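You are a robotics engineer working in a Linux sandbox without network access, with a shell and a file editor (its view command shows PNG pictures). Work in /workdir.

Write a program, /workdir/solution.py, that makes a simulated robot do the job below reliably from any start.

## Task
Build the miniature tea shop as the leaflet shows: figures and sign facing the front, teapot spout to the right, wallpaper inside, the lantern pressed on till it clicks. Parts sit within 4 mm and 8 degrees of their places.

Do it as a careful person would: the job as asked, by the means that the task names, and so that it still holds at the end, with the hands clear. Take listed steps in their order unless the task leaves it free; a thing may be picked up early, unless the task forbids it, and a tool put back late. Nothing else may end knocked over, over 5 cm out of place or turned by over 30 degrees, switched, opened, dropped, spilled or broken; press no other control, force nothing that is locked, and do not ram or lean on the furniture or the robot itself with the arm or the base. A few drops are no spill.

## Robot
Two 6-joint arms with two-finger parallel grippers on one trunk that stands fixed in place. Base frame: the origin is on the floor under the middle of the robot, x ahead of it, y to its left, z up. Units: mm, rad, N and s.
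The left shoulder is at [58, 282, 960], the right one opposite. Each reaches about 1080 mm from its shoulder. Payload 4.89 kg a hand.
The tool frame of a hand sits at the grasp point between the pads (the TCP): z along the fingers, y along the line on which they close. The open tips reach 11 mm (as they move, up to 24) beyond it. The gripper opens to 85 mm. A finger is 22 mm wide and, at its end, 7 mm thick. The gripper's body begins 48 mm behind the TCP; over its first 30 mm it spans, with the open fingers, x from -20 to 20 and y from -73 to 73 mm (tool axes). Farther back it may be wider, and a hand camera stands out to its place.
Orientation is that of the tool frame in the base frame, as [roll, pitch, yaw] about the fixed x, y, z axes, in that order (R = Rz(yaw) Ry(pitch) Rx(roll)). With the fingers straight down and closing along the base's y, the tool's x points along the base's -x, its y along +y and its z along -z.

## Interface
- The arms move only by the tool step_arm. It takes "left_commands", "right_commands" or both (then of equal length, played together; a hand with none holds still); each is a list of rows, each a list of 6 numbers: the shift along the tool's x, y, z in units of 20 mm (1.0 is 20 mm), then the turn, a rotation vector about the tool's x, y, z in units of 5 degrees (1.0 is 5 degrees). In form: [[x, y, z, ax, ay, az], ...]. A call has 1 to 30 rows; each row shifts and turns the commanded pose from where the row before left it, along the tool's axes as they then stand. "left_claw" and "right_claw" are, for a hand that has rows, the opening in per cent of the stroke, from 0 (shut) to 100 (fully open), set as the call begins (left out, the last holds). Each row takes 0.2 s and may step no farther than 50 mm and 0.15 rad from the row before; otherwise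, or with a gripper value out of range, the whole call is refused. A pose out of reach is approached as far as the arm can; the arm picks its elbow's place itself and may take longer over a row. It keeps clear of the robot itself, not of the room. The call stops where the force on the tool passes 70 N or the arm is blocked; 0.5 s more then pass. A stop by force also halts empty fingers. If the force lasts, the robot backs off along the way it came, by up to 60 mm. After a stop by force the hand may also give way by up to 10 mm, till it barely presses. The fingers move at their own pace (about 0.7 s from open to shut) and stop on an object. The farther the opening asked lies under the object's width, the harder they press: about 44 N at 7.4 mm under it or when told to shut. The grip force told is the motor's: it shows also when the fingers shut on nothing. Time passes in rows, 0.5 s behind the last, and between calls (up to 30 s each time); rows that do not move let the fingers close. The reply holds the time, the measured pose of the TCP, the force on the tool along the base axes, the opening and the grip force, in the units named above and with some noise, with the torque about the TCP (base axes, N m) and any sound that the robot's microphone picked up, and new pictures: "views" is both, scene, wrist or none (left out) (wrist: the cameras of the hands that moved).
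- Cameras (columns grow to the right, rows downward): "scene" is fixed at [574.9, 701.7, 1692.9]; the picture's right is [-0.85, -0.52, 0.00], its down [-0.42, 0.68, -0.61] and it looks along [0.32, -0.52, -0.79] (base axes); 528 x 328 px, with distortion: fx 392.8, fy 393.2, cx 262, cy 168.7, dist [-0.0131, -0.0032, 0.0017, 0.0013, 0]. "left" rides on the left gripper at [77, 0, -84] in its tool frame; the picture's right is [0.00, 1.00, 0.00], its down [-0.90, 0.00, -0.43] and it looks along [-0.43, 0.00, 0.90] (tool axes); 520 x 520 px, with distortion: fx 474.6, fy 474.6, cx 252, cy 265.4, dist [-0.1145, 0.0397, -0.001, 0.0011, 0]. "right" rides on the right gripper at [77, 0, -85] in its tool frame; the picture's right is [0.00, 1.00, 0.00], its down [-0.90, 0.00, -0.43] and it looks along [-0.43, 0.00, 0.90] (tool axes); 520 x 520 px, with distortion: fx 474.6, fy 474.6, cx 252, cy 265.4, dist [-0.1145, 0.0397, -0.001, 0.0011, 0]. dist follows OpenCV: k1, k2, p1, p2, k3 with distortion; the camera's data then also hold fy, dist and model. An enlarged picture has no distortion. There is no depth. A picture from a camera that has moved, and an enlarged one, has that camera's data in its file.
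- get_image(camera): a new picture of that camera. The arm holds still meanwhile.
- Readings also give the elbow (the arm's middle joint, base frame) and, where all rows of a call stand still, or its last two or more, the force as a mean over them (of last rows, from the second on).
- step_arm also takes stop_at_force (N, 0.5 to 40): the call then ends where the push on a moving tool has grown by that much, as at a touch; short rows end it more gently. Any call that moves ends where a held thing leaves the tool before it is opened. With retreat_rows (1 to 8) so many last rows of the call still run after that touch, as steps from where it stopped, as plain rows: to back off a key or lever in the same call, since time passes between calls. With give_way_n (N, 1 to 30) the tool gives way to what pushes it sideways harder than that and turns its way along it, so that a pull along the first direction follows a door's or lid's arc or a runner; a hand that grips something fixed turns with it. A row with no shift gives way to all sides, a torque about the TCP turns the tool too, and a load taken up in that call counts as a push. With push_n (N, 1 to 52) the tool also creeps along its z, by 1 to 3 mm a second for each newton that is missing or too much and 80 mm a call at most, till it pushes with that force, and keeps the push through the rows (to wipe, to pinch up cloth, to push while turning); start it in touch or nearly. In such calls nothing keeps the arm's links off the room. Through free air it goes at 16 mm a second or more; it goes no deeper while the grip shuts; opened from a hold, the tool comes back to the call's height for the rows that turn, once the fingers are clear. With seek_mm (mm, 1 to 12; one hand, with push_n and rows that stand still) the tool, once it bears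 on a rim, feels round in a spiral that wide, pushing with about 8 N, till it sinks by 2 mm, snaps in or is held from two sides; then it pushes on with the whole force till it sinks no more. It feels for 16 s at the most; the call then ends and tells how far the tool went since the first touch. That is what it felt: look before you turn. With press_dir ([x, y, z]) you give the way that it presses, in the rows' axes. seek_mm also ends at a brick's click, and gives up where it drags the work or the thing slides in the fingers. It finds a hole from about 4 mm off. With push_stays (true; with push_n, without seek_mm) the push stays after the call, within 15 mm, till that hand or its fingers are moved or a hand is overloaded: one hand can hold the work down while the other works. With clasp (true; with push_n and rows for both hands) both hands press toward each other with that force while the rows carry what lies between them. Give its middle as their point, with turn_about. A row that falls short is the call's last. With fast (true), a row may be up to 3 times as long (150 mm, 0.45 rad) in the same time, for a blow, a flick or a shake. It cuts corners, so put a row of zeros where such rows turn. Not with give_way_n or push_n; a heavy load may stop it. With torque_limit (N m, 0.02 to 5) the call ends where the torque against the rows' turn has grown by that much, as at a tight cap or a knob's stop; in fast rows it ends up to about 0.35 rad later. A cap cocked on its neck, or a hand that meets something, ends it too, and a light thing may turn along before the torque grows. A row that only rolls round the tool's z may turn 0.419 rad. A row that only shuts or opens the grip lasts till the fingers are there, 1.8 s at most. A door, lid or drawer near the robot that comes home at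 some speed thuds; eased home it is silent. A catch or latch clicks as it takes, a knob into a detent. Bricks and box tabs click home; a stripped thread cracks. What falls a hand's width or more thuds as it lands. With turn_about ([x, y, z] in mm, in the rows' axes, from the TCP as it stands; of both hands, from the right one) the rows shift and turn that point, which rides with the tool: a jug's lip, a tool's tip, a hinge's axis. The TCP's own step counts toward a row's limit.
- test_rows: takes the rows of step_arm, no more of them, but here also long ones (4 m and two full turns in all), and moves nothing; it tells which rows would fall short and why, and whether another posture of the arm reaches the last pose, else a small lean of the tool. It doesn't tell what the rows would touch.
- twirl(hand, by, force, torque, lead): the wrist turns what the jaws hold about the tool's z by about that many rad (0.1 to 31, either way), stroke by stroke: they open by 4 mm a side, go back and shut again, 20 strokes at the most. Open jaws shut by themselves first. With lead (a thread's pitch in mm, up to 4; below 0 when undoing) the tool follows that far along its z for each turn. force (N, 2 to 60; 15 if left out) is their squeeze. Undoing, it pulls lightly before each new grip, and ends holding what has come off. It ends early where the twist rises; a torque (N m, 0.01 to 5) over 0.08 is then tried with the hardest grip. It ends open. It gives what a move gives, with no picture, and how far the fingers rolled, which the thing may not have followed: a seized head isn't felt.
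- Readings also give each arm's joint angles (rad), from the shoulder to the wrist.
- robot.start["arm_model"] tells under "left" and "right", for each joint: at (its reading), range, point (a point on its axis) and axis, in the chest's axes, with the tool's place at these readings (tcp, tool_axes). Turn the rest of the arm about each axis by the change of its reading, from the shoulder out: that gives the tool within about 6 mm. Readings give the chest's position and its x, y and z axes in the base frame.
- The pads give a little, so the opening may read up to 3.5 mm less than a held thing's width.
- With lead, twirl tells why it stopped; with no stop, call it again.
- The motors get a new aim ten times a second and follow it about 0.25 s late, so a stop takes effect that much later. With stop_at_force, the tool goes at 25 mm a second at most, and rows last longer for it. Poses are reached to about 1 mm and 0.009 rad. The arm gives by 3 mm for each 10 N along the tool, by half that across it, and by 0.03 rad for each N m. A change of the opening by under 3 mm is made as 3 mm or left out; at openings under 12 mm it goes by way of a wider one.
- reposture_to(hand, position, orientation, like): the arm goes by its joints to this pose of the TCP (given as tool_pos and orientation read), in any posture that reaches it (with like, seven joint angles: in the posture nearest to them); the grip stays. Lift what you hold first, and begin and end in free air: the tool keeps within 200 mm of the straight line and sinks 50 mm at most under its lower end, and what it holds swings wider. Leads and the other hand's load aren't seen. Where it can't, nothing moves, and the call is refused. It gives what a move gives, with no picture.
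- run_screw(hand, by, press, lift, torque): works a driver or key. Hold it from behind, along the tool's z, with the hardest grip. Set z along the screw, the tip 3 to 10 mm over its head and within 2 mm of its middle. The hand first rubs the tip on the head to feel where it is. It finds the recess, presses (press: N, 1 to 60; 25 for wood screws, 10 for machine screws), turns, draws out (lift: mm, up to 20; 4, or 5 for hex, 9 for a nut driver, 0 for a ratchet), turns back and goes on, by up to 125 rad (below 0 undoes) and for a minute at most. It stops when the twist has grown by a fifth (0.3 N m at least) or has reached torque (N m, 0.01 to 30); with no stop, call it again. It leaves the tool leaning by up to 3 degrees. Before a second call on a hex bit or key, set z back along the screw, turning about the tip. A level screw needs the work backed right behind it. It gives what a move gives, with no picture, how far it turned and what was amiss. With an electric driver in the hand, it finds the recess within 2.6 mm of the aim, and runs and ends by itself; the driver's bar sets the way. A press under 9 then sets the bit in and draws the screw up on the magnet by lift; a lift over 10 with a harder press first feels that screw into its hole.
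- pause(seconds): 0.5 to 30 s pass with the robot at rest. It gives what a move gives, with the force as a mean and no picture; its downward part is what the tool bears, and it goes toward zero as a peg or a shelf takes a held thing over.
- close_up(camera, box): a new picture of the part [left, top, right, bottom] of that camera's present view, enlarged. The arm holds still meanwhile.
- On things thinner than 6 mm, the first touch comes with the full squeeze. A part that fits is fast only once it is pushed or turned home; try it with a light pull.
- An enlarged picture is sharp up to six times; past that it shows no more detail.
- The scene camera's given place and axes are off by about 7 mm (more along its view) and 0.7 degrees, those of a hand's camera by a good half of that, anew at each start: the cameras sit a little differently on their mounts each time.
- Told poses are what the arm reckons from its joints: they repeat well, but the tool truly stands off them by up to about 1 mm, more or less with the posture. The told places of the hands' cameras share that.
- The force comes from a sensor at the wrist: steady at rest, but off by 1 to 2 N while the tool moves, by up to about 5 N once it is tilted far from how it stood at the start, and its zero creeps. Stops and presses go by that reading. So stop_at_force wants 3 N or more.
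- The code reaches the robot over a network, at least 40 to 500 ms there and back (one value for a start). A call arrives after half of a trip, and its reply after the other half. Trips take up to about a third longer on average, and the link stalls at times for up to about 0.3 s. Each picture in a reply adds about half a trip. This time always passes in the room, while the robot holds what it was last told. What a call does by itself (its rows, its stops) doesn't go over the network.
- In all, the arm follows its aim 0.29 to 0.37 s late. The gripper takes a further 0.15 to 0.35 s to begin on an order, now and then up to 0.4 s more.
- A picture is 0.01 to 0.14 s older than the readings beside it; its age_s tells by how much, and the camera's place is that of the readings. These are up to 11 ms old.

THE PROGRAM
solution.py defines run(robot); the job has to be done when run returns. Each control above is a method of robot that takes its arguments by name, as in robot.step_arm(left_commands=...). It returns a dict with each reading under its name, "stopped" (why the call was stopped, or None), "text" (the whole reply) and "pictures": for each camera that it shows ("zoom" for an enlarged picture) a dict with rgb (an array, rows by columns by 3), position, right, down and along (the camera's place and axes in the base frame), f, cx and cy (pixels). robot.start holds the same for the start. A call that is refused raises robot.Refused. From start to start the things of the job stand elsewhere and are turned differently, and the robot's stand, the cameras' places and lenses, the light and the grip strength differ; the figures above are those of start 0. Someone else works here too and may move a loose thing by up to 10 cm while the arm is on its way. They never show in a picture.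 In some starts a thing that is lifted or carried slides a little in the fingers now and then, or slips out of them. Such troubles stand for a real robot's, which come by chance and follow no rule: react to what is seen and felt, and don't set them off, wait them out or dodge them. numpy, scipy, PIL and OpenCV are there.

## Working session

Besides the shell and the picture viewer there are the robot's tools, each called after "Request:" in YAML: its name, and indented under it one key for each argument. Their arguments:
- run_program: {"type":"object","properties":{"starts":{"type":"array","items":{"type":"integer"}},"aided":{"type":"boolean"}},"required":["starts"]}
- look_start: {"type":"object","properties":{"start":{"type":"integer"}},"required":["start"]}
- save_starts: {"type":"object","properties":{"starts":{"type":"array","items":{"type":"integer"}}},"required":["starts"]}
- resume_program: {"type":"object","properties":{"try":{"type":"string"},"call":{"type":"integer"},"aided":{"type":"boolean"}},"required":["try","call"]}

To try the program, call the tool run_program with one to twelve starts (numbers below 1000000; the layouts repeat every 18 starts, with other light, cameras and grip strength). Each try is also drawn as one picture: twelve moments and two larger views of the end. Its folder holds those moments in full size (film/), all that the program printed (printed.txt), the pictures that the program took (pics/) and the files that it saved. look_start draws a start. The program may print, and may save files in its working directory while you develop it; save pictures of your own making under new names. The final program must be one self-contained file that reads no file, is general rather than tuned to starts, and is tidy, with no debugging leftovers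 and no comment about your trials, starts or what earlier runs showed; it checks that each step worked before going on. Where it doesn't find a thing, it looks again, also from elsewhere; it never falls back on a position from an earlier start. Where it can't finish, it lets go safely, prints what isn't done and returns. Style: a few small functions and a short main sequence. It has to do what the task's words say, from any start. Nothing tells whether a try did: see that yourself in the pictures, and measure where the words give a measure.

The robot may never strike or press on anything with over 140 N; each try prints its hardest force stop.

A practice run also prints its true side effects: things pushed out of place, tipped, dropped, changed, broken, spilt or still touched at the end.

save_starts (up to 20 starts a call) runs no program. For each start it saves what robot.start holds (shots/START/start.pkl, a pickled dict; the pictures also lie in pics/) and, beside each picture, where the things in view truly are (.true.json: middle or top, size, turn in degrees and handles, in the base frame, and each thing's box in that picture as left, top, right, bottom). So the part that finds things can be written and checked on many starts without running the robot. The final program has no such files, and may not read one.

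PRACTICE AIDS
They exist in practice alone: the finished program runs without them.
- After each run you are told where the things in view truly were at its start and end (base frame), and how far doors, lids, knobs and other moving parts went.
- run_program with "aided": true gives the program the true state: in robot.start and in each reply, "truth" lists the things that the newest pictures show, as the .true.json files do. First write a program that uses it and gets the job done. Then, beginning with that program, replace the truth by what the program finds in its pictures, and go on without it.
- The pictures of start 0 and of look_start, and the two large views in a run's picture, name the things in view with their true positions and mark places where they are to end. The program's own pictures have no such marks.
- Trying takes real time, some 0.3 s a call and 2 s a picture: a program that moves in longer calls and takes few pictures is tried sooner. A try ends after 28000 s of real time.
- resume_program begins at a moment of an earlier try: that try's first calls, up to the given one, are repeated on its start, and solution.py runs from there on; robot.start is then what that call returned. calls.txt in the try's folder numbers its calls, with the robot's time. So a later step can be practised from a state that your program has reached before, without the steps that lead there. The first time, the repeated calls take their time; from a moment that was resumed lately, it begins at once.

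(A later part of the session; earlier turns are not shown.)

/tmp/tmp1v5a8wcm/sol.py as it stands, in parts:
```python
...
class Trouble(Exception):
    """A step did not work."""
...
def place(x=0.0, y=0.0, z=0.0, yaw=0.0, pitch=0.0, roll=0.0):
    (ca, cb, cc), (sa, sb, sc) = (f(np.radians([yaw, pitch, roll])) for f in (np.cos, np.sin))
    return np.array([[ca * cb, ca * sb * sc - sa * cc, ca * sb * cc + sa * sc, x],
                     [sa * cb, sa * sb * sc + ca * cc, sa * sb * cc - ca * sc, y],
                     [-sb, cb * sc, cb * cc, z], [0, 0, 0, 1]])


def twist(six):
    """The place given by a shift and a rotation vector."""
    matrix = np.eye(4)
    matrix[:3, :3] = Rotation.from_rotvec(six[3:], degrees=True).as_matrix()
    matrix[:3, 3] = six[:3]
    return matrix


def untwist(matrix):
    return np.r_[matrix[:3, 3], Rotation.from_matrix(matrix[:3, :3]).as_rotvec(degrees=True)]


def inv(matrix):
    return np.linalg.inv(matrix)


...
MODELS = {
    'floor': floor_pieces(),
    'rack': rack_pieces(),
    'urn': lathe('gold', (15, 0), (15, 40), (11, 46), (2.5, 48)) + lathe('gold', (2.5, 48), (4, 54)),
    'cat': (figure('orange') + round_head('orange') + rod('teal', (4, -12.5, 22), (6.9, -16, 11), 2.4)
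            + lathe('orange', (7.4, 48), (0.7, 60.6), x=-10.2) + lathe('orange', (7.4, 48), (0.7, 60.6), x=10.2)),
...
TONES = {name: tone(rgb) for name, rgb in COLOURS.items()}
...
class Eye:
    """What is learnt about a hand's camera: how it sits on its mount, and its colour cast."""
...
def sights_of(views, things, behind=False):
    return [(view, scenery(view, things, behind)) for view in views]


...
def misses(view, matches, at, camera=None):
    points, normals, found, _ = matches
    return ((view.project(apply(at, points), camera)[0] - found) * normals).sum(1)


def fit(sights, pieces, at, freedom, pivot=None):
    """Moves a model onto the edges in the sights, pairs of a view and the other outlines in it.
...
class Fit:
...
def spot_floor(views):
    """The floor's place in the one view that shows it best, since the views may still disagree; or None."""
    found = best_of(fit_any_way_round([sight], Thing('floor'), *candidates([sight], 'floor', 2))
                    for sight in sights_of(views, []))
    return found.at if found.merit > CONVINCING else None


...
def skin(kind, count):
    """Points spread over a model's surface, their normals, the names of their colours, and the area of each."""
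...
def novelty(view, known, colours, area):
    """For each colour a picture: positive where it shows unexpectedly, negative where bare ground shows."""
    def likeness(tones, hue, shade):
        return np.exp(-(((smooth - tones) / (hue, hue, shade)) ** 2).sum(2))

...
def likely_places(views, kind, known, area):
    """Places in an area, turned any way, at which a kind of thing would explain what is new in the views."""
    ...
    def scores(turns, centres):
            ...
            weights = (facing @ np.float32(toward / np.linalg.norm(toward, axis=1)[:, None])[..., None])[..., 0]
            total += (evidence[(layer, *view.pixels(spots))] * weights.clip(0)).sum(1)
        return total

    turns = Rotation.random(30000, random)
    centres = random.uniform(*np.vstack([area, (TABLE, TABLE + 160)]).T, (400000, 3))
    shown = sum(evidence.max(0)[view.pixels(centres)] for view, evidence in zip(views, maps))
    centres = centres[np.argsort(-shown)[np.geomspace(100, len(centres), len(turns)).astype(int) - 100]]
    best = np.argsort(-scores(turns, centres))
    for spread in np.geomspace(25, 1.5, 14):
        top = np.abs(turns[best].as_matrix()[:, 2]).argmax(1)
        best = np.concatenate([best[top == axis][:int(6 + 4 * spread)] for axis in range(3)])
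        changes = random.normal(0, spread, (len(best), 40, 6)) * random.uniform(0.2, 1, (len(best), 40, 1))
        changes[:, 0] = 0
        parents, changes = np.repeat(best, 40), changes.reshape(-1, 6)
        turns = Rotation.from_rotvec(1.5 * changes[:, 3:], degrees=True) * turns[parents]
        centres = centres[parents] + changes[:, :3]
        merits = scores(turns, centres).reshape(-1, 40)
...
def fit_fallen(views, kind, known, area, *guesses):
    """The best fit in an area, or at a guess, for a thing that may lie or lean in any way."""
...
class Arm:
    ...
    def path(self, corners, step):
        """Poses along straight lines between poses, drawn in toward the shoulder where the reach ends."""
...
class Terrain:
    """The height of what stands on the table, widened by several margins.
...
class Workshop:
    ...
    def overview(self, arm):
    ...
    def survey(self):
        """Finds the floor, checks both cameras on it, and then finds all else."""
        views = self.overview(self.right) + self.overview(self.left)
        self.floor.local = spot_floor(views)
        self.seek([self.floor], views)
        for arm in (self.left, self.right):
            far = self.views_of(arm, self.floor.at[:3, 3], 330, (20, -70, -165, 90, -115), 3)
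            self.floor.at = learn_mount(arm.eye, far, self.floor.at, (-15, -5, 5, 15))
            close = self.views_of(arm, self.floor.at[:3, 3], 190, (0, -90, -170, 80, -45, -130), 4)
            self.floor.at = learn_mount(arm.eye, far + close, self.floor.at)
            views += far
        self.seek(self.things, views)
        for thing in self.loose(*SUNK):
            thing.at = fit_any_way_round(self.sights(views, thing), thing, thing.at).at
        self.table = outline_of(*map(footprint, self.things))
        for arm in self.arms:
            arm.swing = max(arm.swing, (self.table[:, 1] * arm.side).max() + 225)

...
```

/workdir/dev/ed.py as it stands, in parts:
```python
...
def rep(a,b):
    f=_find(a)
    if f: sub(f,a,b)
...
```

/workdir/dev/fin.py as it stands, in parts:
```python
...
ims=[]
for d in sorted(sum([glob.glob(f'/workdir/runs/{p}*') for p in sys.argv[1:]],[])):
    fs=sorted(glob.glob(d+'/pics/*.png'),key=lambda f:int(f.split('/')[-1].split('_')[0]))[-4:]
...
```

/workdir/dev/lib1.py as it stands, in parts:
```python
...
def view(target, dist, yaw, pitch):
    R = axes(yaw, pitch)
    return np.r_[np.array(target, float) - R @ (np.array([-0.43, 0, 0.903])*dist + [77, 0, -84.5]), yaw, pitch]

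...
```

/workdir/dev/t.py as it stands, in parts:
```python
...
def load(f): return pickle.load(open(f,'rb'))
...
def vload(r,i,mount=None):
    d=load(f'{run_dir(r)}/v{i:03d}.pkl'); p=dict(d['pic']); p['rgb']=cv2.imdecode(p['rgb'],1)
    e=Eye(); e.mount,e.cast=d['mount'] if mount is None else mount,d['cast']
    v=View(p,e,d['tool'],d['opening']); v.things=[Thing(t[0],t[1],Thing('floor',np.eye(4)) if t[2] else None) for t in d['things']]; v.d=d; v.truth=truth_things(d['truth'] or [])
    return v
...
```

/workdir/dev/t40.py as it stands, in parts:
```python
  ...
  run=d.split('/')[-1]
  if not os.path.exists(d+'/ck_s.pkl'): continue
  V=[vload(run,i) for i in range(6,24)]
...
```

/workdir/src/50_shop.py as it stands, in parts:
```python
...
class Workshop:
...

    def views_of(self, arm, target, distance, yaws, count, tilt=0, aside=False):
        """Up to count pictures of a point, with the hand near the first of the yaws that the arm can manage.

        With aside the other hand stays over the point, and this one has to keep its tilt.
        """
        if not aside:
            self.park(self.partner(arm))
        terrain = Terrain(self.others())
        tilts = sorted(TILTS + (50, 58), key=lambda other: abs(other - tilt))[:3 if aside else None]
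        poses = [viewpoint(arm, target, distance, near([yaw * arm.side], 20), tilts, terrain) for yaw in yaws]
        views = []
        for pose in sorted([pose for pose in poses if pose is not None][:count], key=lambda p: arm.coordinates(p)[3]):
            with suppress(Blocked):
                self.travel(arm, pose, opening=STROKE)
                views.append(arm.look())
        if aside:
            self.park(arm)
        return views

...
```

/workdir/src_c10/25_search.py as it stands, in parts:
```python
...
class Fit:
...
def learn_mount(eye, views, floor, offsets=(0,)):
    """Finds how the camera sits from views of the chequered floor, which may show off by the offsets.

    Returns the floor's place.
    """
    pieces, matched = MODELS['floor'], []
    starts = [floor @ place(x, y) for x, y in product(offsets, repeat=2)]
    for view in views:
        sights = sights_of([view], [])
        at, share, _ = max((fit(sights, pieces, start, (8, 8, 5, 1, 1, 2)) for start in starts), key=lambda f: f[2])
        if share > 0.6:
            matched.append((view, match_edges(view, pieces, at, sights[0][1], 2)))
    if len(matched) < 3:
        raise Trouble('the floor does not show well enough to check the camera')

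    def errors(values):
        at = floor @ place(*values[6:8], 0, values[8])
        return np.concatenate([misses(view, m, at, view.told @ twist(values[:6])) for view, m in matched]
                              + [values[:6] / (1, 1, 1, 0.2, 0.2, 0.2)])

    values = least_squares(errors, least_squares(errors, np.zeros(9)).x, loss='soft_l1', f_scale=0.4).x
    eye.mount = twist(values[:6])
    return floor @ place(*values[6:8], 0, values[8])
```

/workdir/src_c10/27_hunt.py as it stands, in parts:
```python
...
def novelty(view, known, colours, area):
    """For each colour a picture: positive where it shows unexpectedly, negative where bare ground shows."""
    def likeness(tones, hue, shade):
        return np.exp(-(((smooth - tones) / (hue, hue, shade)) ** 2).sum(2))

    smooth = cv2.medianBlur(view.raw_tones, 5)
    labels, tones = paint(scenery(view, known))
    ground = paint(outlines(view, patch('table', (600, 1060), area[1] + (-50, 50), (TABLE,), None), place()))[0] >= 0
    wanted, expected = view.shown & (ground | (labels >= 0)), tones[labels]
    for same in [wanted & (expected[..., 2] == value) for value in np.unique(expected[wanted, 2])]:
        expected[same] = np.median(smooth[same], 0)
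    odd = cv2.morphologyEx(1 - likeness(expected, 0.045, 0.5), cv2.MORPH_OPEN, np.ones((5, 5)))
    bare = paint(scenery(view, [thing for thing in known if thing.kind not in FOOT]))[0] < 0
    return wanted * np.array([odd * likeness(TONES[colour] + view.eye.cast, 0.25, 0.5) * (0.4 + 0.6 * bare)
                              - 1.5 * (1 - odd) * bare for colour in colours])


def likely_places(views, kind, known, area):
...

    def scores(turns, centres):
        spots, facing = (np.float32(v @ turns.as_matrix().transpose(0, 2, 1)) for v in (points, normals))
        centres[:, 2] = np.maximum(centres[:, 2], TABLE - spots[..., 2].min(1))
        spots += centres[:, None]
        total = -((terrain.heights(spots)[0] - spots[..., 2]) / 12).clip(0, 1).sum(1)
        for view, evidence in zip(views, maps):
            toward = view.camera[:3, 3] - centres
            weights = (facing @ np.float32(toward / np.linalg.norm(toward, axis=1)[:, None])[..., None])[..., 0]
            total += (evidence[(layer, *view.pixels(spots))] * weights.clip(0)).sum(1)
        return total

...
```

```bash
cd /workdir/dev; cat ed.py; cat > /tmp/e.py <<'E'
from ed import *
import re
f='/workdir/src/25_search.py'; s=open(f).read()
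old=s[s.index("    def errors(values):\n        at = floor"):s.index("    eye.mount = twist(values[:6])")]
new='''    def errors(values):
        at = floor @ place(*values[6:8], 0, values[8])
        missed = np.concatenate([misses(view, m, at, view.told @ twist(values[:6])) for view, m in matched])
        return np.r_[missed / (1 + (missed / 0.7) ** 2) ** 0.25, values[:6] / (1, 1, 1, 0.2, 0.2, 0.2)]

    values = least_squares(errors, np.zeros(9)).x
'''
open(f,'w').write(s.replace(old,new))
E
PYTHONPATH=. python /tmp/e.py
cat > t45.py <<'E'
from t import *
# whole calibration from scratch, against the truth and the run's own result
for d in sorted(sum([glob.glob(f'/workdir/runs/{p}*') for p in sys.argv[1:]],[])):
  run=d.split('/')[-1]
  if not os.path.exists(d+'/v019.pkl'): continue
  V=[vload(run,i) for i in range(6,20)]
  V=[v for v in V if 'survey' in ' '.join(v.d['by']) and 'seek' not in v.d['by'] and v.d['by'][0]=='views_of']
  ck=load(d+'/ck_s.pkl') if os.path.exists(d+'/ck_s.pkl') else None
  floor=[t for t in V[0].things if t.kind=='floor'][0].at
  tf=[t for v in V for t in v.truth if t.kind=='floor'][0].at; o=run[9:]
  for h in('left','right'):
    vs=[v for v in V if v.d['hand']==h]; e=Eye(); e.cast=vs[0].eye.cast; old=ck['eyes'][h=='left'][0] if ck else np.eye(4)
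    for v in vs: v.eye=e
    try:
        f1=learn_mount(e,vs[:3],floor,(-15,-5,5,15)); floor=learn_mount(e,vs,f1)
    except Trouble: o+=' TROUBLE'; continue
    r=np.array([untwist(inv(floor)@fit(sights_of([v],[]),MODELS['floor'],floor,(8,8,5,1,1,2))[0]) for v in vs])
    o+=f' | {h[0]}{len(vs)} y1 {untwist(inv(tf)@f1)[5]:.1f} d{untwist(inv(old)@e.mount)[[0,1,2,5]].round(1)} res{abs(r).max(0)[:3].max():.1f} f{untwist(inv(tf)@floor)[[0,1,5]].round(1)}'
  print(o.replace('-0. ','0 ').replace(' 0. ',' 0 ').replace('  ',' '),flush=True)
E
python t45.py 031 > /tmp/a.txt & python t45.py 028 > /tmp/b.txt; wait; cat /tmp/a.txt /tmp/b.txt
```

```text
def sub(f,a,b):
    s=open(f).read(); assert s.count(a)==1,(f,a,s.count(a)); open(f,'w').write(s.replace(a,b))
def between(f,a,b,new):
    s=open(f).read(); i=s.index(a); j=s.index(b,i); open(f,'w').write(s[:i]+new+s[j:])
H,M,V,Q,A,P,S,D=['/workdir/src/'+n+'.py' for n in '00_head 10_models 20_vision 25_search 30_arm 40_plan 50_shop'.split()]+['/workdir/dev/debug.py']
import glob
def _find(a):
    fs=[f for f in sorted(glob.glob('/workdir/src/*.py')) for _ in range(open(f).read().count(a))]
    if len(fs)!=1: print('EDIT FAILED',len(fs),repr(a[:90])); return None
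    return fs[0]
def rep(a,b):
    f=_find(a)
    if f: sub(f,a,b)
def span(a,b,new):
    f=_find(a)
    if f: between(f,a,b,new)
163 | l7 y1 0.1 d[0 0 0 -0.] res0.4 f[ 0.6 0 -0.1] | r7 y1 -0.6 d[0. 0 0. 0.] res0.4 f[ 0.5 0.4 -0.1]
165 | l7 y1 0.4 d[0 0 0 0.] res0.3 f[-0.2 -0.2 0.2] | r7 y1 0.2 d[ 0 0 0 -0.] res0.4 f[-0.1 0.5 0.1]
174 | l7 y1 -0.5 d[0 0 0 -0.] res0.3 f[-0.3 0.7 -0.6] | r7 y1 -0.6 d[0 0 0 -0.] res0.4 f[-0.2 0.4 -0.5]
175 | l7 y1 -0.4 d[0 0 0 0.] res0.3 f[-1.  0.1 -0.2] | r7 y1 -0.7 d[ 0 0 0 0.] res0.5 f[-0.8 0.5 -0.3]
176 | l7 y1 -0.2 d[-6.7 -3. -2.7 0.3] res0.2 f[-0.1 0.1 -0.3] | r3 y1 0.3 d[-2.8 2.6 0.6 -0.5] res0.3 f[ 1.6 -0.2 0.3]
177 | l7 y1 0.7 d[0 0 0 -0.] res0.3 f[ 0.5 -0.1 0.5] | r7 y1 0.5 d[ 0 0 0 0.] res0.3 f[0.2 0.3 0.5]
178 | l7 y1 0.5 d[0 0 0 -0.] res0.3 f[-0.5 -1.4 0.1] | r7 y1 0.2 d[ 0 0 0 -0.] res0.2 f[-0.3 -0.7 0.2]
180 | l7 y1 0.2 d[ 0 0 0 -0.] res0.2 f[ 0.3 -0.2 0.2] | r7 y1 0.4 d[0 0 0 -0.] res0.4 f[-0.1 -0.1 0.2]
184 | l7 y1 -0.2 d[ 0 0 0 0.] res0.2 f[ 1.4 -0.2 0 ] | r7 y1 -0.4 d[ 0 0 0 0.] res0.3 f[1.1 1. 0 ]
187 | l7 y1 -0.1 d[0. 0 0. 0.] res0.4 f[-0.6 0.6 -0.3] | r7 y1 -0.2 d[ 0 0 0 0.] res0.3 f[-0.6 0.3 -0.2]
188 | l7 y1 0.1 d[0. 0 0. 0.] res0.3 f[-0.6 0.2 0.2] | r7 y1 -0.1 d[ 0 0 0 0.] res0.2 f[ 0.5 0 0 ]
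191 | l7 y1 0.4 d[0 0 0 0.] res0.4 f[ 0.6 -0.5 0.7] | r7 y1 0.3 d[ 0 0 0 0.] res0.5 f[ 0.5 -0.6 0.4]
127 | l7 y1 -0.5 d[0 0 0 0.] res0.3 f[ 1.5 0.7 -0.2] | r7 y1 -0.3 d[ 0 0 0 0.] res0.2 f[1. 0.5 0.1]
128 | l7 y1 0.0 d[0 0 0 -0.] res0.3 f[ 0.3 -1.5 -0.3] | r7 y1 -0.2 d[ 0 0 0 -0.] res0.2 f[ 0.7 0  0 ]
129 | l7 y1 0.3 d[0 0 0 -0.] res0.2 f[0.4 0.6 0.2] | r7 y1 -0.1 d[ 0 0 0 -0.] res0.2 f[0.5 0.8 0.1]
130 | l7 y1 0.5 d[0 0 0 -0.] res0.2 f[ 0.3 -0.1 0.3] | r7 y1 0.5 d[ 0 0 0 0.] res0.5 f[0.2 0.1 0.1]
131 | l7 y1 0.3 d[0. 0 0. 0.] res0.2 f[ 1.1 -1.  0.4] | r7 y1 0.4 d[ 0 0 0 -0.] res0.2 f[ 0.3 -0.7 0.4]
132 | l7 y1 0.1 d[0 0 0 0.] res0.2 f[-0.2 0  0.2] | r7 y1 0.3 d[ 0 0 0 -0.] res0.4 f[ 0.5 -0.3 0.2]
134 | l7 y1 -0.2 d[ 0 0 0 0.] res0.2 f[ 0.6 -0.1 -0.1] | r7 y1 -0.3 d[ 0 0 0 -0.] res0.4 f[0.9 0.1 0 ]
135 | l7 y1 0.2 d[0 0 0 -0.] res0.2 f[ 0 -0.5 0 ] | r7 y1 -0.2 d[ 0 0 0 0.] res0.2 f[-0.1 -0.4 0 ]
136 | l7 y1 -0.1 d[0 0 0 0.] res0.3 f[-0.5 0.3 -0.2] | r7 y1 -0.2 d[0. 0 0. 0.] res0.5 f[-1.5 0.6 -0.3]
137 | l7 y1 0.5 d[ 0 0 0 -0.] res0.3 f[-0.4 0.3 0.4] | r7 y1 0.3 d[ 0 0 0 0.] res0.2 f[0.4 0 0.3]
141 | l7 y1 0.1 d[0 0 0 -0.] res0.6 f[1.4 0.2 0.1] | r7 y1 0.3 d[0 0 0 -0.] res0.4 f[-0.4 0.2 0.4]
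142 | l7 y1 0.5 d[0 0 0 -0.] res0.3 f[-0.2 -0.4 0.1] | r7 y1 0.0 d[ 0 0 0 0.] res0.1 f[-0.2 -0.6 0.2]
```

```bash
cd /workdir/dev; cat > /tmp/e.py <<'E'
from ed import *
rep('''    eye.mount = twist(values[:6])
    return floor @ place(*values[6:8], 0, values[8])
''','''    if np.mean(abs(errors(values)) > 1) > 0.06:
        raise Trouble('the views of the floor disagree')
    eye.mount = twist(values[:6])
    return floor @ place(*values[6:8], 0, values[8])
''')
E
PYTHONPATH=. python /tmp/e.py
cat > q.py <<'E'
from t import *
import sol
ls=sol.least_squares; out=[]
def spy(f,x): r=ls(f,x); out.append(np.mean(abs(r.fun)>1)); return r
sol.least_squares=spy
for d in sorted(sum([glob.glob(f'/workdir/runs/{p}*') for p in sys.argv[1:]],[])):
  run=d.split('/')[-1]
  if not os.path.exists(d+'/v019.pkl'): continue
  V=[vload(run,i) for i in range(6,20)]
  V=[v for v in V if 'survey' in ' '.join(v.d['by']) and 'seek' not in v.d['by'] and v.d['by'][0]=='views_of']
  floor=[t for t in V[0].things if t.kind=='floor'][0].at
  for h in('left','right'):
    vs=[v for v in V if v.d['hand']==h]; e=Eye(); e.cast=vs[0].eye.cast
    for v in vs: v.eye=e
    try: f1=learn_mount(e,vs[:3],floor,(-15,-5,5,15)); floor=learn_mount(e,vs,f1)
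    except Trouble as t: print(run,t)
print(np.sort(out)[-12:]*100,len(out))
E
python q.py 031 029 027 &
cat > q2.py <<'E'
from t import *
import resource
run='031_start174'
V=[vload(run,i) for i in range(63,71)]
known=[t for t in V[-1].things if t.kind!='counter']
spot=np.array([911.4,-139.9]); area=np.add.outer(spot,(-60,60))
mb=lambda: resource.getrusage(resource.RUSAGE_SELF).ru_maxrss//1024
print(mb()); t0=time.time()
L=likely_places(V,'counter',known,area); print(mb(),time.time()-t0)
r=fit_fallen(V,'counter',known,area); print(mb(),time.time()-t0,r.merit)
E
python q2.py; wait
```

```text
177
663 12.413399696350098
702 43.17772555351257 0.35031080810106274
027_start118 the views of the floor disagree
[0.92 0.96 1.12 1.14 1.15 1.34 1.38 1.41 1.51 1.53 2.74 6.42] 128
```

```bash
cd /workdir/dev; cat > /tmp/e.py <<'E'
from ed import *
rep('''    best = np.argsort(-scores(turns, centres))
''','''    best = np.argsort(-np.concatenate([scores(turns[i:i + 1000], centres[i:i + 1000]) for i in range(0, 30000, 1000)]))
''')
rep('''        views = self.overview(self.right) + self.overview(self.left)
        self.floor.local = spot_floor(views)
''','''        self.right.eye, self.left.eye = Eye(), Eye()
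        views = self.overview(self.right) + self.overview(self.left)
        self.floor.local = spot_floor(views)
''')
E
PYTHONPATH=. python /tmp/e.py; python q2.py &
cat > q.py <<'E'
from t import *
run='027_start118'
for i in range(6,20):
    v=vload(run,i,np.eye(4)); fl=[t for t in v.things if t.kind=='floor'][0].at; tf=[t for t in v.truth if t.kind=='floor'][0].at
    s=sights_of([v],[])
    res=[fit(s,MODELS['floor'],tf@place(x,y),(8,8,15,2,2,2)) for x,y in product((-15,-5,5,15),repeat=2)]
    c=max(res,key=lambda f:f[2])
    print(i,v.d['hand'],fl[:3,3],untwist(inv(tf)@c[0]),round(c[1],2),c[2])
E
python q.py; wait
```

```text
6 left [797.77  67.3  762.  ] [-1.91 -2.97 -1.26  0.09  0.41 -0.35] 0.97 1932
7 left [797.77  67.3  762.  ] [ 2.6  -0.25 -1.53 -0.34  0.09 -0.33] 0.93 1924
8 left [797.77  67.3  762.  ] [-0.1   4.74 -1.44 -0.03 -0.35 -0.36] 0.98 1918
9 left [795.11  63.22 762.  ] [-1.63 -2.65 -1.46  0.18  0.4  -0.36] 0.98 1443
10 left [795.11  63.22 762.  ] [ 2.44 -0.67 -1.57 -0.31  0.23 -0.33] 0.98 1282
11 left [795.11  63.22 762.  ] [ 0.35  4.14 -1.21 -0.13 -0.3  -0.37] 0.97 1417
12 left [795.11  63.22 762.  ] [-3.97  2.67 -1.07  0.32 -0.21 -0.35] 0.97 1285
13 right [795.    63.31 762.  ] [-1.39 -5.9  -3.75  0.2   0.43  0.21] 0.99 1939
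14 right [795.    63.31 762.  ] [ 3.66  0.87 -4.18  0.2   0.45  0.18] 0.94 1959
15 right [795.    63.31 762.  ] [-4.05  5.99 -3.06  0.21  0.42  0.16] 0.99 1942
16 right [796.35  64.02 762.  ] [-5.72 -3.77 -4.01  0.16  0.38  0.21] 0.97 1237
17 right [796.35  64.02 762.  ] [ 1.15 -5.54 -4.11  0.22  0.41  0.22] 0.97 1450
18 right [796.35  64.02 762.  ] [ 3.72  1.96 -3.91  0.19  0.47  0.21] 0.95 1286
19 right [796.35  64.02 762.  ] [-2.73  4.78 -3.91  0.11  0.45  0.21] 0.96 1366
177
490 8.611622095108032
516 27.04043173789978 0.35031080810106274
```

```bash
cd /workdir/dev; sed -i 's/abs(errors(values)) > 1) > 0.06/abs(errors(values)) > 1) > 0.2/' ../src/25_search.py; cat ../src/40_plan.py ../src/45_rescue.py
```

```text
# ---------------------------------------------------------------- planning

HOVER = 60.0  # how far over a grip or a seat the hand stops to look
ROOM = ((200, 1400), (-900, 1000))  # the part of the room that the height map covers
CAMERA, SIGHT = np.array([77, 0, -84.5]), np.array([-0.43, 0, 0.903])  # in the tool's frame
TILTS = (0, 12, -12, 20, -20, 28, -28, 35, -35, -38, 42, -42)


@dataclass
class Hold:
    """A way to hold a thing: its width there, the pads' contact in it, and how far from the tips that lies."""
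    width: float
    z: float
    depth: float
    yaws: tuple = tuple(range(0, 360, 5))
    spots: tuple = ((0, 0),)
    lowest: float = 2.5  # the least height of the pads
    cost: float = 0.0


ALONG, ACROSS = (0, 180), (90, 270)  # yaws at which the fingers close along a thing's y, and along its x


def near(yaws, spread):
    return tuple((yaw + turn) % 360 for turn in sorted(range(-spread, spread + 1, 10), key=abs) for yaw in yaws)


def head_holds(z):
    return [Hold(36, z, 8, near(ACROSS, 20)), Hold(36, z, 8, near(ACROSS, 50), cost=1)]


ROUGH = 6  # the cost of a hold that serves only to bring a thing nearer
HOLDS = {
    'urn': [Hold(30, 30, 12)], 'cat': head_holds(38), 'rabbit': head_holds(38), 'frog': head_holds(37),
    'dresser': [Hold(52, 58, 14, ACROSS), Hold(24, 58, 14, ALONG)],
    'counter': [Hold(32, 26, 8, ALONG, tuple((x, 0) for x in (0, -30, 30, -36, 36, -42, 42))),
                Hold(8, 36, 4, spots=((-38, 0), (38, 0)), lowest=32.5, cost=ROUGH)],
    'cake': [Hold(26, 10, 7)], 'stool': [Hold(26, 10, 7)], 'table': [Hold(44, 32, 8)],
    'teapot': [Hold(24, 10, 7, near(ALONG, 10)), Hold(24, 10, 7, near(ALONG, 40), cost=1)],
    'plant pot': [Hold(32, 20, 8)], 'lamp post': [Hold(17, 65, 10)], 'bush': [Hold(34, 9, 6)],
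    'lantern': [Hold(28, 11, 7)], 'sign': [Hold(5, 32, 14, ALONG)],
    'long wall': [Hold(8, 104, 19, ALONG, tuple((x, 0) for x in range(-40, 41, 20)))],
    'short wall': [Hold(8, 110, 19, ALONG), Hold(8, 120, 14, ALONG, cost=2.5)],
    'awning': [Hold(52, 6, 4.5, ALONG, lowest=2)],
    'floor': [Hold(8, 6, 4.5, ALONG, ((0, 6),), 2), Hold(40, 6, 4.5, ACROSS, ((0, 6),), 2, cost=0.3)]}


@dataclass
class Plan:
    """Who takes a thing how, and where it goes; grip is the tool's place in the thing's frame."""
    cost: float
    arm: Arm
    width: float
    grip: np.ndarray
    goal: np.ndarray
    endwise: bool = False

    def away(self, pose, distance):
        """A tool's place drawn away from the thing: upward, or if endwise along the fingers."""
        return pose @ place(z=-distance) if self.endwise else backed(pose, distance)


@lru_cache(None)
def grips(kind):
    """For each hold of a kind: its width, and the tool's places in the thing's frame with their costs."""
    result = []
    for hold in HOLDS[kind]:
        tip, poses, costs = tip_reach(hold.width), [], []
        for spot, yaw, tilt in product(hold.spots, hold.yaws, TILTS):
            pose = hand_pose(*spot, hold.z, yaw, tilt) @ place(-np.clip(tilt / 5, -6, 6), 0, hold.depth - tip)
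            poses.append(raised(pose, max(0, hold.lowest - apply(pose, [(-11, 0, tip), (11, 0, tip)])[:, 2].min())))
            costs.append(hold.cost + abs(spot[0]) / 60 + (tilt / 32) ** 2 + 0.3 * (tilt > 0))
        result.append((hold.width, np.array(poses), np.array(costs)))
    return result


def crust(xs, ys, zs, step):
    """Points on the faces of a box."""
    grid = np.array(list(product(*(np.linspace(*ends, int(abs(ends[1] - ends[0]) / step) + 2)
                                   for ends in (xs, ys, zs)))))
    return grid[np.isin(grid[:, 0], xs) | np.isin(grid[:, 2], zs[1:])]


@lru_cache(None)
def hand_points(opening):
    """Points on the fingers, the gripper, its camera and the wrist, in the tool's frame."""
    half, tip = opening / 2, tip_reach(opening)
    finger = np.vstack([crust((-11, 11), (half, half + 7), (tip - 37, tip), 6),
                        crust((-7, 7), (half + 10, half + 13), (tip - 37, tip - 6), 7),
                        crust((-14, 14), (half, half + 32), (tip - 52, tip - 41), 8),
                        crust((-14, 14), (half + 24, half + 44), (-78, tip - 56), 9)])
    return np.vstack([finger, finger * (1, -1, 1), crust((-20, 20), (-40, 40), (-100, -48), 10),
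                      crust((-54, -29), (-18, 18), (-122, -85), 10), crust((62, 100), (-24, 24), (-119, -83), 10),
                      *(ring(radius, z, count=20) for radius, z in ((40, -103), (42, -135), (48, -170), (75, -242)))])


def footprint(thing):
    return outline_of(apply(thing.at, corners_of(thing.kind))[:, :2])


def foot_of(kind):
    """The ends of a thing's foot, or its middle if it is round."""
    half = 0 if SYMMETRY[kind] == 0 else corners_of(kind)[:, 0].max()
    return np.array([(-half, 0, 0), (half, 0, 0)])


def footprint_shift(thing, goal):
    """How far a thing's corners are from where they would be at the goal."""
    return np.linalg.norm(apply(thing.at, corners_of(thing.kind)) - apply(goal, corners_of(thing.kind)), axis=1).max()


def stages(start, goal, count):
    """Level places from start to goal."""
    turn = wrap(yaw_of(goal) - yaw_of(start))
    return [place(*part * (goal - start)[:2, 3]) @ start @ place(yaw=part * turn) for part in np.linspace(0, 1, count)]


def swept(slab, goal, margin):
    return outline_of(*(footprint(Thing(slab.kind, at)) for at in stages(slab.at, goal, 4)), margin=margin)


def outline_of(*polygons, margin=0.0):
    """The convex outline around the polygons."""
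    points = np.vstack(polygons)[:, None] + ring(margin, 0, count=12 if margin else 1)[:, :2]
    return cv2.convexHull(points.reshape(-1, 2).astype(np.float32))[:, 0]


def overlap(a, b):
    return cv2.intersectConvexConvex(a, b)[0] > 0


def distance_to(polygon, point):
    """Negative inside."""
    return -cv2.pointPolygonTest(polygon, (float(point[0]), float(point[1])), True)


@lru_cache(None)
def cage(kind):
    """Points on the edges of the box round a kind of thing."""
    ends = np.array([corners_of(kind).min(0), corners_of(kind).max(0)])
    grid = np.array(list(product(*(np.linspace(a, b, int((b - a) / 8) + 2) for a, b in ends.T))))
    return grid[(grid[:, None] == ends).sum((1, 2)) >= 2]


class Terrain:
    """The height of what stands on the table, widened by several margins.

    If wary, it allows for a loose part anywhere, and for a leaflet that stands well forward.
    """
    MARGINS = (1, 2, 4, 14)

    def __init__(self, things, wary=False):
        self.corner = np.array(ROOM)[:, 0]
        heights = np.full(np.ptp(ROOM, axis=1)[::-1], TABLE, np.float32)
        heights += (2.5 * (np.arange(*ROOM[0]) - (1040 if wary else 1115))).clip(0, 280)  # the leaflet
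        bodies = [apply(thing.at, piece.points) for thing in things for piece in thing.pieces if not piece.normal]
        for points in sorted(bodies, key=lambda points: points[:, 2].max()):
            hull = cv2.convexHull(np.round((points[:, :2] - self.corner) * 16).astype(np.int32))
            cv2.fillConvexPoly(heights, hull, float(points[:, 2].max()), shift=4)
        heights = heights.clip(TABLE + 75 * wary)
        self.maps = [cv2.dilate(heights, cv2.getStructuringElement(cv2.MORPH_ELLIPSE, (2 * margin + 1,) * 2))
                     for margin in self.MARGINS]

    def heights(self, spots):
        x, y = (np.clip(spots[..., i] - low + 0.5, 0, high - low - 1).astype(int) for i, (low, high) in enumerate(ROOM))
        return np.array([heights[y, x] for heights in self.maps])

    def depths(self, poses, points, arm=None):
        """For each margin and pose: how deep the points, or the arm that bears them, dip into the terrain."""
        if len(poses) > BATCH:
            return np.hstack([self.depths(batch, points, arm) for batch in batches(poses)])
        spots = points @ poses[:, :3, :3].transpose(0, 2, 1) + poses[:, None, :3, 3]
        depths = (self.heights(spots) - spots[..., 2]).max(2)
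        if arm:
            spots = underside(arm.side, poses)
            depths = np.maximum(depths, (self.heights(spots)[-1] - spots[..., 2]).max(1))
        return depths

    def costs(self, arm, poses, openings, rise=HOVER):
        """The cost of each tool pose: infinite where the arm does not reach or the hand has no room."""
        costs = np.full(len(poses), np.inf)
        able = arm.reaches(poses, 3, 3.01) & arm.reaches(raised(poses, rise), 3, 3.01)
        if able.any():
            tight = self.depths(poses[able], np.vstack([hand_points(opening) for opening in openings]), arm) > -1
            spare, _, roll, _, _ = posture(arm.side, raised(poses[able], rise))
            strain = (30 - spare).clip(0) / 40 + (8 - spare).clip(0) + 15 * (np.abs(roll) - 2.9).clip(0)
            costs[able] = np.where(tight[0], np.inf, 1.5 * tight[1] + 0.7 * tight[2] + strain)
        return costs


def best_plan(arms, thing, goal, before, after, rise=HOVER, any_way_round=True):
    """The cheapest way to take a thing from its place to the goal in one grip, or None."""
    plans, symmetry = [], SYMMETRY[thing.kind] if any_way_round else 360
    for arm, (width, poses, costs) in product(arms, grips(thing.kind)):
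        taking = costs + before.costs(arm, thing.at @ poses, (width + 12,))
        if np.isinf(taking).all():
            continue
        goals = [goal, goal @ place(yaw=180)] if symmetry == 180 else [goal]
        for end in goals:
            putting = after.costs(arm, end @ poses, (width, width + 8), rise)
            partners = np.arange(len(poses))
            if symmetry == 0:
                alike = np.abs(poses[:, None, 2] - poses[None, :, 2]).max(2) < 1e-6
                partners = np.where(alike, putting, np.inf).argmin(1)
                putting = np.where(alike, putting, np.inf).min(1)
            best = np.argmin(taking + putting)
            plans.append(Plan((taking + putting)[best], arm, width, poses[best],
                              end @ poses[partners[best]] @ inv(poses[best])))
    return min((plan for plan in plans if plan.cost < np.inf), key=lambda plan: plan.cost, default=None)


def reach_cost(arm, kind, *places):
    """The cost of the best grip that serves at and over all these places of a thing, by the arm's reach alone."""
    best = np.inf
    for _, poses, costs in grips(kind):
        able = [arm.reaches(raised(at @ poses, rise), 18, 2.8) for at in places for rise in (0, HOVER)]
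        best = min(best, costs[np.all(able, 0)].min(initial=np.inf))
    return best


def viewing_distance(kind):
    return 150 + 2 * np.linalg.norm(np.ptp(corners_of(kind), axis=0)) ** 0.85


def viewpoint(arm, target, distance, yaws, tilts, terrain):
    """The first pose with these tilts and yaws from which the arm's camera looks at the target, or None."""
    aim = place(*-(CAMERA + distance * SIGHT))
    poses = np.array([hand_pose(*target, yaw, tilt) @ aim for tilt in tilts for yaw in yaws])
    able = arm.reaches(poses, 15, 2.92) & (terrain.depths(poses, hand_points(60), arm)[-1] < -15)
    return poses[able.argmax()] if able.any() else None


# ---------------------------------------------------------------- picking up what has fallen

BOXES = {'dresser': (52, 24, 73), 'counter': (110, 30, 31), 'long wall': (260, 8, 126), 'short wall': (68, 8, 126),
         'sign': (90, 5, 44), 'awning': (276, 52, 10)}
SLOTS = {'long wall': [(0, 60)], 'short wall': [(-60, 60), (0, 60), (60, 60), (-70, 0), (70, 0)],
         'sign': [(-70, 0), (70, 0), (0, 60), (0, -60)]}
SECOND_HOLDS = {'table': [(28, 5)], 'lamp post': [(11, 45)], 'rabbit': [(30, 9)], 'cat': [(30, 9)], 'frog': [(30, 9)]}
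LYING = (place(pitch=90), place(pitch=-90), place(roll=90), place(roll=-90))


@lru_cache(None)
def free_grips(kind):
    """Like grips, but from all round the thing."""
    pairs = [(width, [(0, 0, z)], [place(yaw=yaw) for yaw in range(0, 180, 10)], list(product((0, -7, 7), (7, 3.5))))
             for width, z in [(HOLDS[kind][0].width, HOLDS[kind][0].z)] + SECOND_HOLDS.get(kind, [])]
    if kind in BOXES:
        pairs, size = [], np.array(BOXES[kind])
        for axis, frame in enumerate((place(yaw=90), place(), place(roll=90))):
            offsets = (size / 2 - 14).clip(0) * (np.arange(3) != axis)
            spots = sorted(set(product(*np.outer(offsets, (-1, 0, 1)) + [[0], [0], [size[2] / 2]])))
            if size[axis] < 75:
                pairs.append((size[axis], spots, [frame], [(0, z) for z in (14, 9, *np.arange(6, -11, -0.8))]))
    result = []
    for width, spots, frames, tips in pairs:
        turns = np.array([frame @ hand_pose(0, 0, 0, yaw, tilt) for frame in frames for yaw in ALONG
                          for tilt in range(0, 360, 15)])
        poses = np.vstack([place(*spot) @ turns @ place(x, 0, z - tip_reach(width)) for spot in spots for x, z in tips])
        costs = [np.linalg.norm(spot - middle_of(kind)) / 100 + abs(x) / 10 for spot in spots for x, _ in tips]
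        costs = np.repeat(costs, len(turns)) + np.hstack([contact_costs(kind, few, width) for few in batches(poses)])
        result.append((width, poses[costs < np.inf], costs[costs < np.inf]))
    return result


def contact_costs(kind, poses, width):
    """The less of a thing the pads touch the higher; infinite where it would meet another part of the hand."""
    points, _, _, area = skin(kind, 6000)
    x, y, z = ((points - poses[:, None, :3, 3]) @ poses[:, :3, :3]).transpose(2, 0, 1)
    behind = tip_reach(width) - z
    inside = (np.abs(x) < 11) & (behind > 0)
    touched = area * np.minimum(*((inside & (side * y > width / 2 - 1.5)).sum(1) for side in (-1, 1)))
    clash = (behind > np.where(np.abs(x) < 24, 45, 90)) & (np.abs(x) < 105) | inside & (np.abs(y) > width / 2 + 1.5)
    return np.where(clash.any(1) | (touched < 12), np.inf, 80 / touched.clip(1))


def slant_costs(poses):
    """The hand should point down, with its camera on the upper side and its pads upright."""
    camera, roll, down = poses[:, 2, 0], poses[:, 2, 1], -poses[:, 2, 2]
    costs = np.where(camera > 0, 2, 4) * camera ** 2 + 4 * roll ** 2
    return np.where(down > 0.1, costs + 20 * (0.45 - down).clip(0), np.inf)


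def endwise_costs(terrain, arm, poses, openings):
    return np.max([terrain.costs(arm, poses @ place(z=-back), openings, HOVER - back)
                   for back in (0, HOVER / 2, HOVER)], 0)


def pickups(arms, thing, terrain):
    """For each arm and width: the grips that it has room for on a fallen thing, and their costs."""
    result = []
    for arm, (width, poses, costs) in product(arms, free_grips(thing.kind)):
        costs = costs + slant_costs(thing.at @ poses)
        able = costs < np.inf
        costs[able] += endwise_costs(terrain, arm, thing.at @ poses[able], (width, width + 12))
        result.append((arm, width, poses[costs < np.inf], costs[costs < np.inf]))
    return result


def turning_plan(options, goals, terrain):
    """The cheapest way to put a thing at one of the goals, which have the same side up, by the pickups; or None."""
    plans = []
    for arm, width, poses, costs in options if len(goals) else []:
        costs = costs + slant_costs(goals[0] @ poses) + 199 * np.abs((goals[0] @ poses)[:, 2, 1])
        chosen = [i for i in np.argsort(costs)[:40] if costs[i] < 20]
        for rank, goal in enumerate(goals if chosen else []):
            total = costs[chosen] + endwise_costs(terrain, arm, goal @ poses[chosen], (width, width + 8))
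            plans.append(Plan(total.min() + rank / len(goals), arm, width, poses[chosen][total.argmin()], goal, True))
    return min((plan for plan in plans if plan.cost < np.inf), key=lambda plan: plan.cost, default=None)


def shoves(thing, frame, terrain):
    """The hand's places behind a thing to push it along the frame's x, and the shifts that it has room for."""
    turns = np.array([hand_pose(0, 0, 0, yaw, tilt) @ place(z=-tip_reach(0))
                      for yaw in range(0, 360, 15) for tilt in TILTS])
    turns[:, 2, 3] += 2 + 11 * np.abs(turns[:, 2, 0])
    x, y, z = apply(inv(frame) @ thing.at, skin(thing.kind, 6000)[0]).T
    rear = x[np.abs(y) < 8].min()
    height = max(TABLE, z[(np.abs(y) < 8) & (x < rear + 4)].min())
    shifts = np.array([frame @ place(distance) @ inv(frame) for distance in range(0, 211, 10)])
    depths, ahead = terrain.depths(shifts @ thing.at, cage(thing.kind))[0], (shifts @ frame)[:, 0, 3]
    free = (depths < max(depths[0], 0) + 2) & (ahead >= min(ahead[0], AREA[0][0] + 120))
    return frame @ place(rear - 22, 0, height) @ turns, shifts[np.cumprod(free) > 0]


def shoving_plan(arms, thing, others):
    """The arm, its place to begin at and the shift that push a fallen thing toward where it can be picked up."""
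    before, terrain, best = Terrain(others + [thing]), Terrain(others), (np.inf, None)
    x, y, _ = thing.at[:3, np.abs(thing.at[2, :3]).argmin()]
    for bearing in range(0, 360, 30):
        starts, shifts = shoves(thing, place(*thing.middle[:2], 0, bearing + np.degrees(np.arctan2(y, x))), terrain)
        costs = [[before.costs(arm, starts, (0,)) for arm in arms]]
        costs += [[terrain.costs(arm, shift @ starts, (0,)) for arm in arms] for shift in shifts[1:]]
        costs = np.maximum.accumulate(costs) + slant_costs(starts)
        farthest = np.isfinite(costs).any((1, 2)).sum() - 1
        for aim in range(3, len(shifts), 2) if farthest > 1 else []:
            end = min(aim, farthest)
            cost = costs[end].min() + aim / 10 + aim - end
            if cost < best[0]:
                options = pickups(arms, Thing(thing.kind, shifts[aim] @ thing.at), terrain)
                cost += min(costs.min(initial=np.inf) for *_, costs in options)
            if cost < best[0]:
                side, start = np.unravel_index(costs[end].argmin(), costs[end].shape)
                best = (cost, (arms[side], starts[start], shifts[end]))
    if not best[1]:
        raise Trouble(f'there is no way to get at the {thing.kind}')
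    return best[1]


def resting(kind, attitude):
    """A thing in that attitude, set on the origin."""
    corners = apply(attitude, corners_of(kind))
    return place(*-(corners.min(0) + corners.max(0))[:2] / 2, -corners[:, 2].min()) @ attitude
```

```bash
cd /workdir/dev; cat > q2.py <<'E'
from t import *
import resource, sol
run='031_start174'
mb=lambda: resource.getrusage(resource.RUSAGE_SELF).ru_maxrss//1024
print('import',mb())
V=[vload(run,i) for i in range(63,71)]
known=[t for t in V[-1].things if t.kind!='counter']
spot=np.array([911.4,-139.9]); area=np.add.outer(spot,(-60,60))
print(mb()); t0=time.time()
T=Terrain(known); print('terrain',mb())
names=np.unique(skin('counter',130)[2]); print(names)
m=novelty(V[0],known,names,area); print(m.dtype,m.shape,mb())
r=Rotation.random(30000,np.random.default_rng(0)); print(mb())
import tracemalloc; tracemalloc.start()
L=likely_places(V,'counter',known,area); print(mb(),time.time()-t0,tracemalloc.get_traced_memory())
E
python q2.py
```

```text
import 91
177
terrain 217
['chalk' 'panel' 'peg' 'rose' 'wood']
float64 (5, 580, 580) 254
254
539 8.699159383773804 (67651, 275216307)
```

```bash
cd /workdir/dev; cat > /tmp/e.py <<'E'
from ed import *
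rep('''    best = np.argsort(-np.concatenate([scores(turns[i:i + 1000], centres[i:i + 1000]) for i in range(0, 30000, 1000)]))
''','''    best = np.argsort(-scores(turns, centres))
''')
rep('''    def scores(turns, centres):
''','''    def scores(turns, centres):
        if len(turns) > 1000:
            return np.r_[scores(turns[:1000], centres[:1000]), scores(turns[1000:], centres[1000:])]
''')
rep('''    return wanted * np.array([odd * likeness(TONES[colour] + view.eye.cast, 0.25, 0.5) * (0.4 + 0.6 * bare)
                              - 1.5 * (1 - odd) * bare for colour in colours])
''','''    return wanted * np.float32([odd * likeness(TONES[colour] + view.eye.cast, 0.25, 0.5) * (0.4 + 0.6 * bare)
                                - 1.5 * (1 - odd) * bare for colour in colours])
''')
E
PYTHONPATH=. python /tmp/e.py; python q2.py | tail -1; python sum.py 031_start175 | cut -c1-190 | head -70
```

```text
350 7.4536755084991455 (90426360, 123170914)
== 031_start175
: [0|0] INJECTED plan 13 {'short wall': [0.26, 0.92], 'counter': [0.42], 'awning': [0.28]}
counter: [179|553] INJECTED DROP counter (838.4,1.4,902.3,-119.8)
counter: [183|559] !! TROUBLE the right hand was stopped on its way (injected drop)
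counter: [184|566] take_stock
counter: [199|611] refit table(1008.7,-166.7,740,0) m0.77 d[ 3 -5.5 0 ]
counter: [208|652] fallen? counter m0.28 n1030 [ 945.6 -143.9 755.2] up [ 0 -10 0.5] lean 87 true [-2.3 1.4 -0.7 0.1 86 ] 4 51s
counter: [217|699] fallen? counter m0.31 n2991 [ 945.9 -145 755.3] up [ -0 -10 0.6] lean 87 true [-2.6 2.4 -0.8 0.3 86 ] 8 88s
counter: [217|699] hunted counter(958.7,-160.4,754.1,39.7) None fallen
counter: [217|699] rescue right w31 c7.1 y39t15r3>y90t-75r0 (805,-275,798,180) up [-1 0 0]
counter: [219|737] MOVED counter(958.7,-160.4,754.1,39.7) [-2.6 2.4 -0.8 0.3 86 ]
counter: [248|802] fallen? counter m0.31 n631 [ 791.8 -270.5 796.4] up [ 9.9 -0.1 1.1] lean 84 true [-3.2 0.3 -0.4 -5.9 84 ] 4 51s
counter: [257|847] fallen? counter m0.30 n1490 [ 791.5 -270.1 796.1] up [-9.9 0 1.1] lean 84 true [-2.9 -0.1 -0.1 -2.6 84 ] 8 27s
counter: [257|847] hunted counter(810.6,-264.7,794,-162.4) None fallen
counter: [257|847] placed counter true-meant [ 6 5 -1 15 84]
counter: [257|847] rescue right w30 c2.8 y16t39r-0>y-120t-45r0 (785,-200,740,60) up [0 0 1]
cake: [339|1097] !! TROUBLE the fingers did not close on the cake
cake: [341|1104] take_stock
cake: [366|1192] fallen? cake m0.45 n250 [ 877.8 -484.1 752.4] up [ 0.3 0.8 10 ] lean 5 true [-0.9 -1.1 -2.8 0 0 ] 4 12s
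cake: [375|1231] fallen? cake m0.39 n638 [ 877.5 -484.9 751.5] up [-0.3 0.3 10 ] lean 2 true [-0.7 -0 -2.3 -0 0 ] 8 15s
cake: [375|1231] hunted cake(878,-485.1,740,-154.9) None
press_lantern lantern: [678|1954] {'push_n': 25} heard: snap
press_lantern lantern: [689|1987] take_stock
short wall: [752|2176] {'left_claw': 28.11764705882353} heard: thud
short wall: [753|2178] INJECTED DROP short wall (820.3,409.2,1017.8,132.2)
short wall: [757|2184] !! TROUBLE the left hand was stopped on its way (injected drop)
short wall: [758|2188] take_stock
short wall: [781|2268] fallen? short wall m0.33 n742 [827.8 473.6 829.8] up [-0 -0 10] lean 0 true None 4 16s
short wall: [790|2310] fallen? short wall m0.33 n1524 [827.9 473.7 829.8] up [-0 -0 10] lean 0 true None 8 47s
short wall: [790|2310] hunted short wall(827.6,473.7,761.8,-64.5) None fallen
short wall: [790|2310] rescue left w8 c0.5 y-65t-0r-0>y-74t0r0 (891.9,514.3,750,-74.1) up [0 0 1] R
short wall: [826|2428] fallen? short wall m0.35 n651 [892.3 515 817.8] up [-0 -0.1 10 ] lean 0 true None 4 13s
short wall: [835|2468] fallen? short wall m0.34 n1428 [892.5 514.9 817.7] up [ 0 -0 10] lean 0 true None 8 30s
short wall: [835|2468] hunted short wall(892.3,514.8,750,-73.7) rack
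short wall: [887|2640] {'left_claw': 28.11764705882353} heard: thud
short wall: [888|2642] INJECTED DROP short wall (822.3,-38.8,1025.4,5.2)
short wall: [892|2648] !! TROUBLE the left hand was stopped on its way (injected drop)
short wall: [894|2656] take_stock
short wall: [918|2739] fallen? short wall m0.32 n769 [838.1 -43 825.1] up [ 1.7 -0.8 9.8] lean 11 true None 4 15s
short wall: [927|2782] fallen? short wall m0.31 n1655 [838.1 -43 825.1] up [ 1.8 -0.8 9.8] lean 11 true None 8 26s
short wall: [927|2782] hunted short wall(825.6,-38.7,758.4,-174.5) None fallen
short wall: [927|2782] rescue left w8 c1.3 y-177t-20r-5>y-74t-30r0 (891.8,514.2,750,-74.1) up [0 0 1] R
short wall: [940|2847] {} heard: thud, thud, thud, thud
short wall: [942|2853] MOVED floor(787.8,83.9,762,-85.3) [27.2 19.1 -0.5 1.3 0 ]
short wall: [942|2853] MOVED urn(848.2,8.6,762,-85.3) [ 26.8 65.4 -12 -0 91 ]
short wall: [942|2853] MOVED cat(839.6,88.2,762,-85.3) [32.8 45.2 -0.3 60.3 50 ]
short wall: [942|2853] MOVED dresser(836.2,166.1,762,-85.3) [24.8 21.9 0.5 2.3 2 ]
short wall: [942|2853] MOVED counter(793.8,84.4,762,-85.3) [27.2 18.6 0 1.3 0 ]
short wall: [942|2853] MOVED cake(796.9,46.5,793,-85.3) [28.1 19.5 -3.2 -0 0 ]
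short wall: [942|2853] MOVED teapot(790.7,122.2,793,-85.3) [ 60.3 -22.8 -32 13.3 73 ]
short wall: [942|2853] MOVED stool(719.1,186.5,762,-85.3) [41.9 15.5 -0.5 -0 0 ]
short wall: [942|2853] MOVED table(722.9,140.7,762,69.7) [55.1 40.3 0 -0 74 ]
short wall: [942|2853] MOVED stool(726.7,94.9,762,-85.3) [ 34.3 107.1 -0.5 -0 0 ]
short wall: [942|2853] MOVED frog(719.1,186.5,780,-85.3) [ 8.1 186.7 -51.3 -79.7 84 ]
short wall: [942|2853] MOVED rabbit(726.7,94.9,780,-85.3) [-643.3 275.6 -797.4 151.3 90 ]
short wall: [942|2853] MOVED plant pot(728.3,26.8,762,-85.3) [39.7 65.2 -5.5 -0 78 ]
short wall: [942|2853] MOVED lamp post(733.3,-33,762,149.7) [-764.3 -574 -785.5 -0 90 ]
short wall: [942|2853] MOVED bush(728.3,26.8,793,-85.3) [-602.3 -770.8 -801 -0 113 ]
short wall: [942|2853] MOVED long wall(869.5,90.6,748,-85.3) [26.5 21.4 0 1.3 0 ]
short wall: [948|2874] inspect rack [-0.2 1.1 -0.6 -0 0 0 ] 0.99 aside [-0.8 0.1 -1.7 0 0.4 0 ] [0.98] [0.7] true None
short wall: [965|2912] fallen? short wall m0.36 n667 [892.6 514.4 818 ] up [-0 -0 10] lean 0 true None 4 17s
short wall: [974|2954] fallen? short wall m0.35 n1448 [892.7 514.4 817.8] up [ 0 -0 10] lean 0 true None 8 20s
short wall: [974|2954] hunted short wall(892.4,514.2,750,-74) rack
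slide floor: [984|3012] take_stock
slide floor: [999|3058] way floor m0.30 [-16.9 28.5 1.8] 6
slide floor: [1002|3080] MOVED urn(877.6,29.7,762,-83.4) [ -2.6 44.3 -12 0 91 ]
slide floor: [1002|3080] MOVED cat(866.5,109,762,-83.4) [ 5.9 24.6 -0.3 58.4 50 ]
slide floor: [1002|3080] MOVED teapot(816.5,141.5,793,-83.4) [ 34.5 -42.1 -32 11.4 73 ]
slide floor: [1002|3080] MOVED stool(742.9,203.5,762,-83.4) [18.1 -1.5 -0.5 0 0 ]
slide floor: [1002|3080] MOVED table(748.2,157.8,762,71.6) [29.8 23.2 0 0 74 ]Exception ignored on flushing sys.stdout:
BrokenPipeError: [Errno 32] Broken pipe
```

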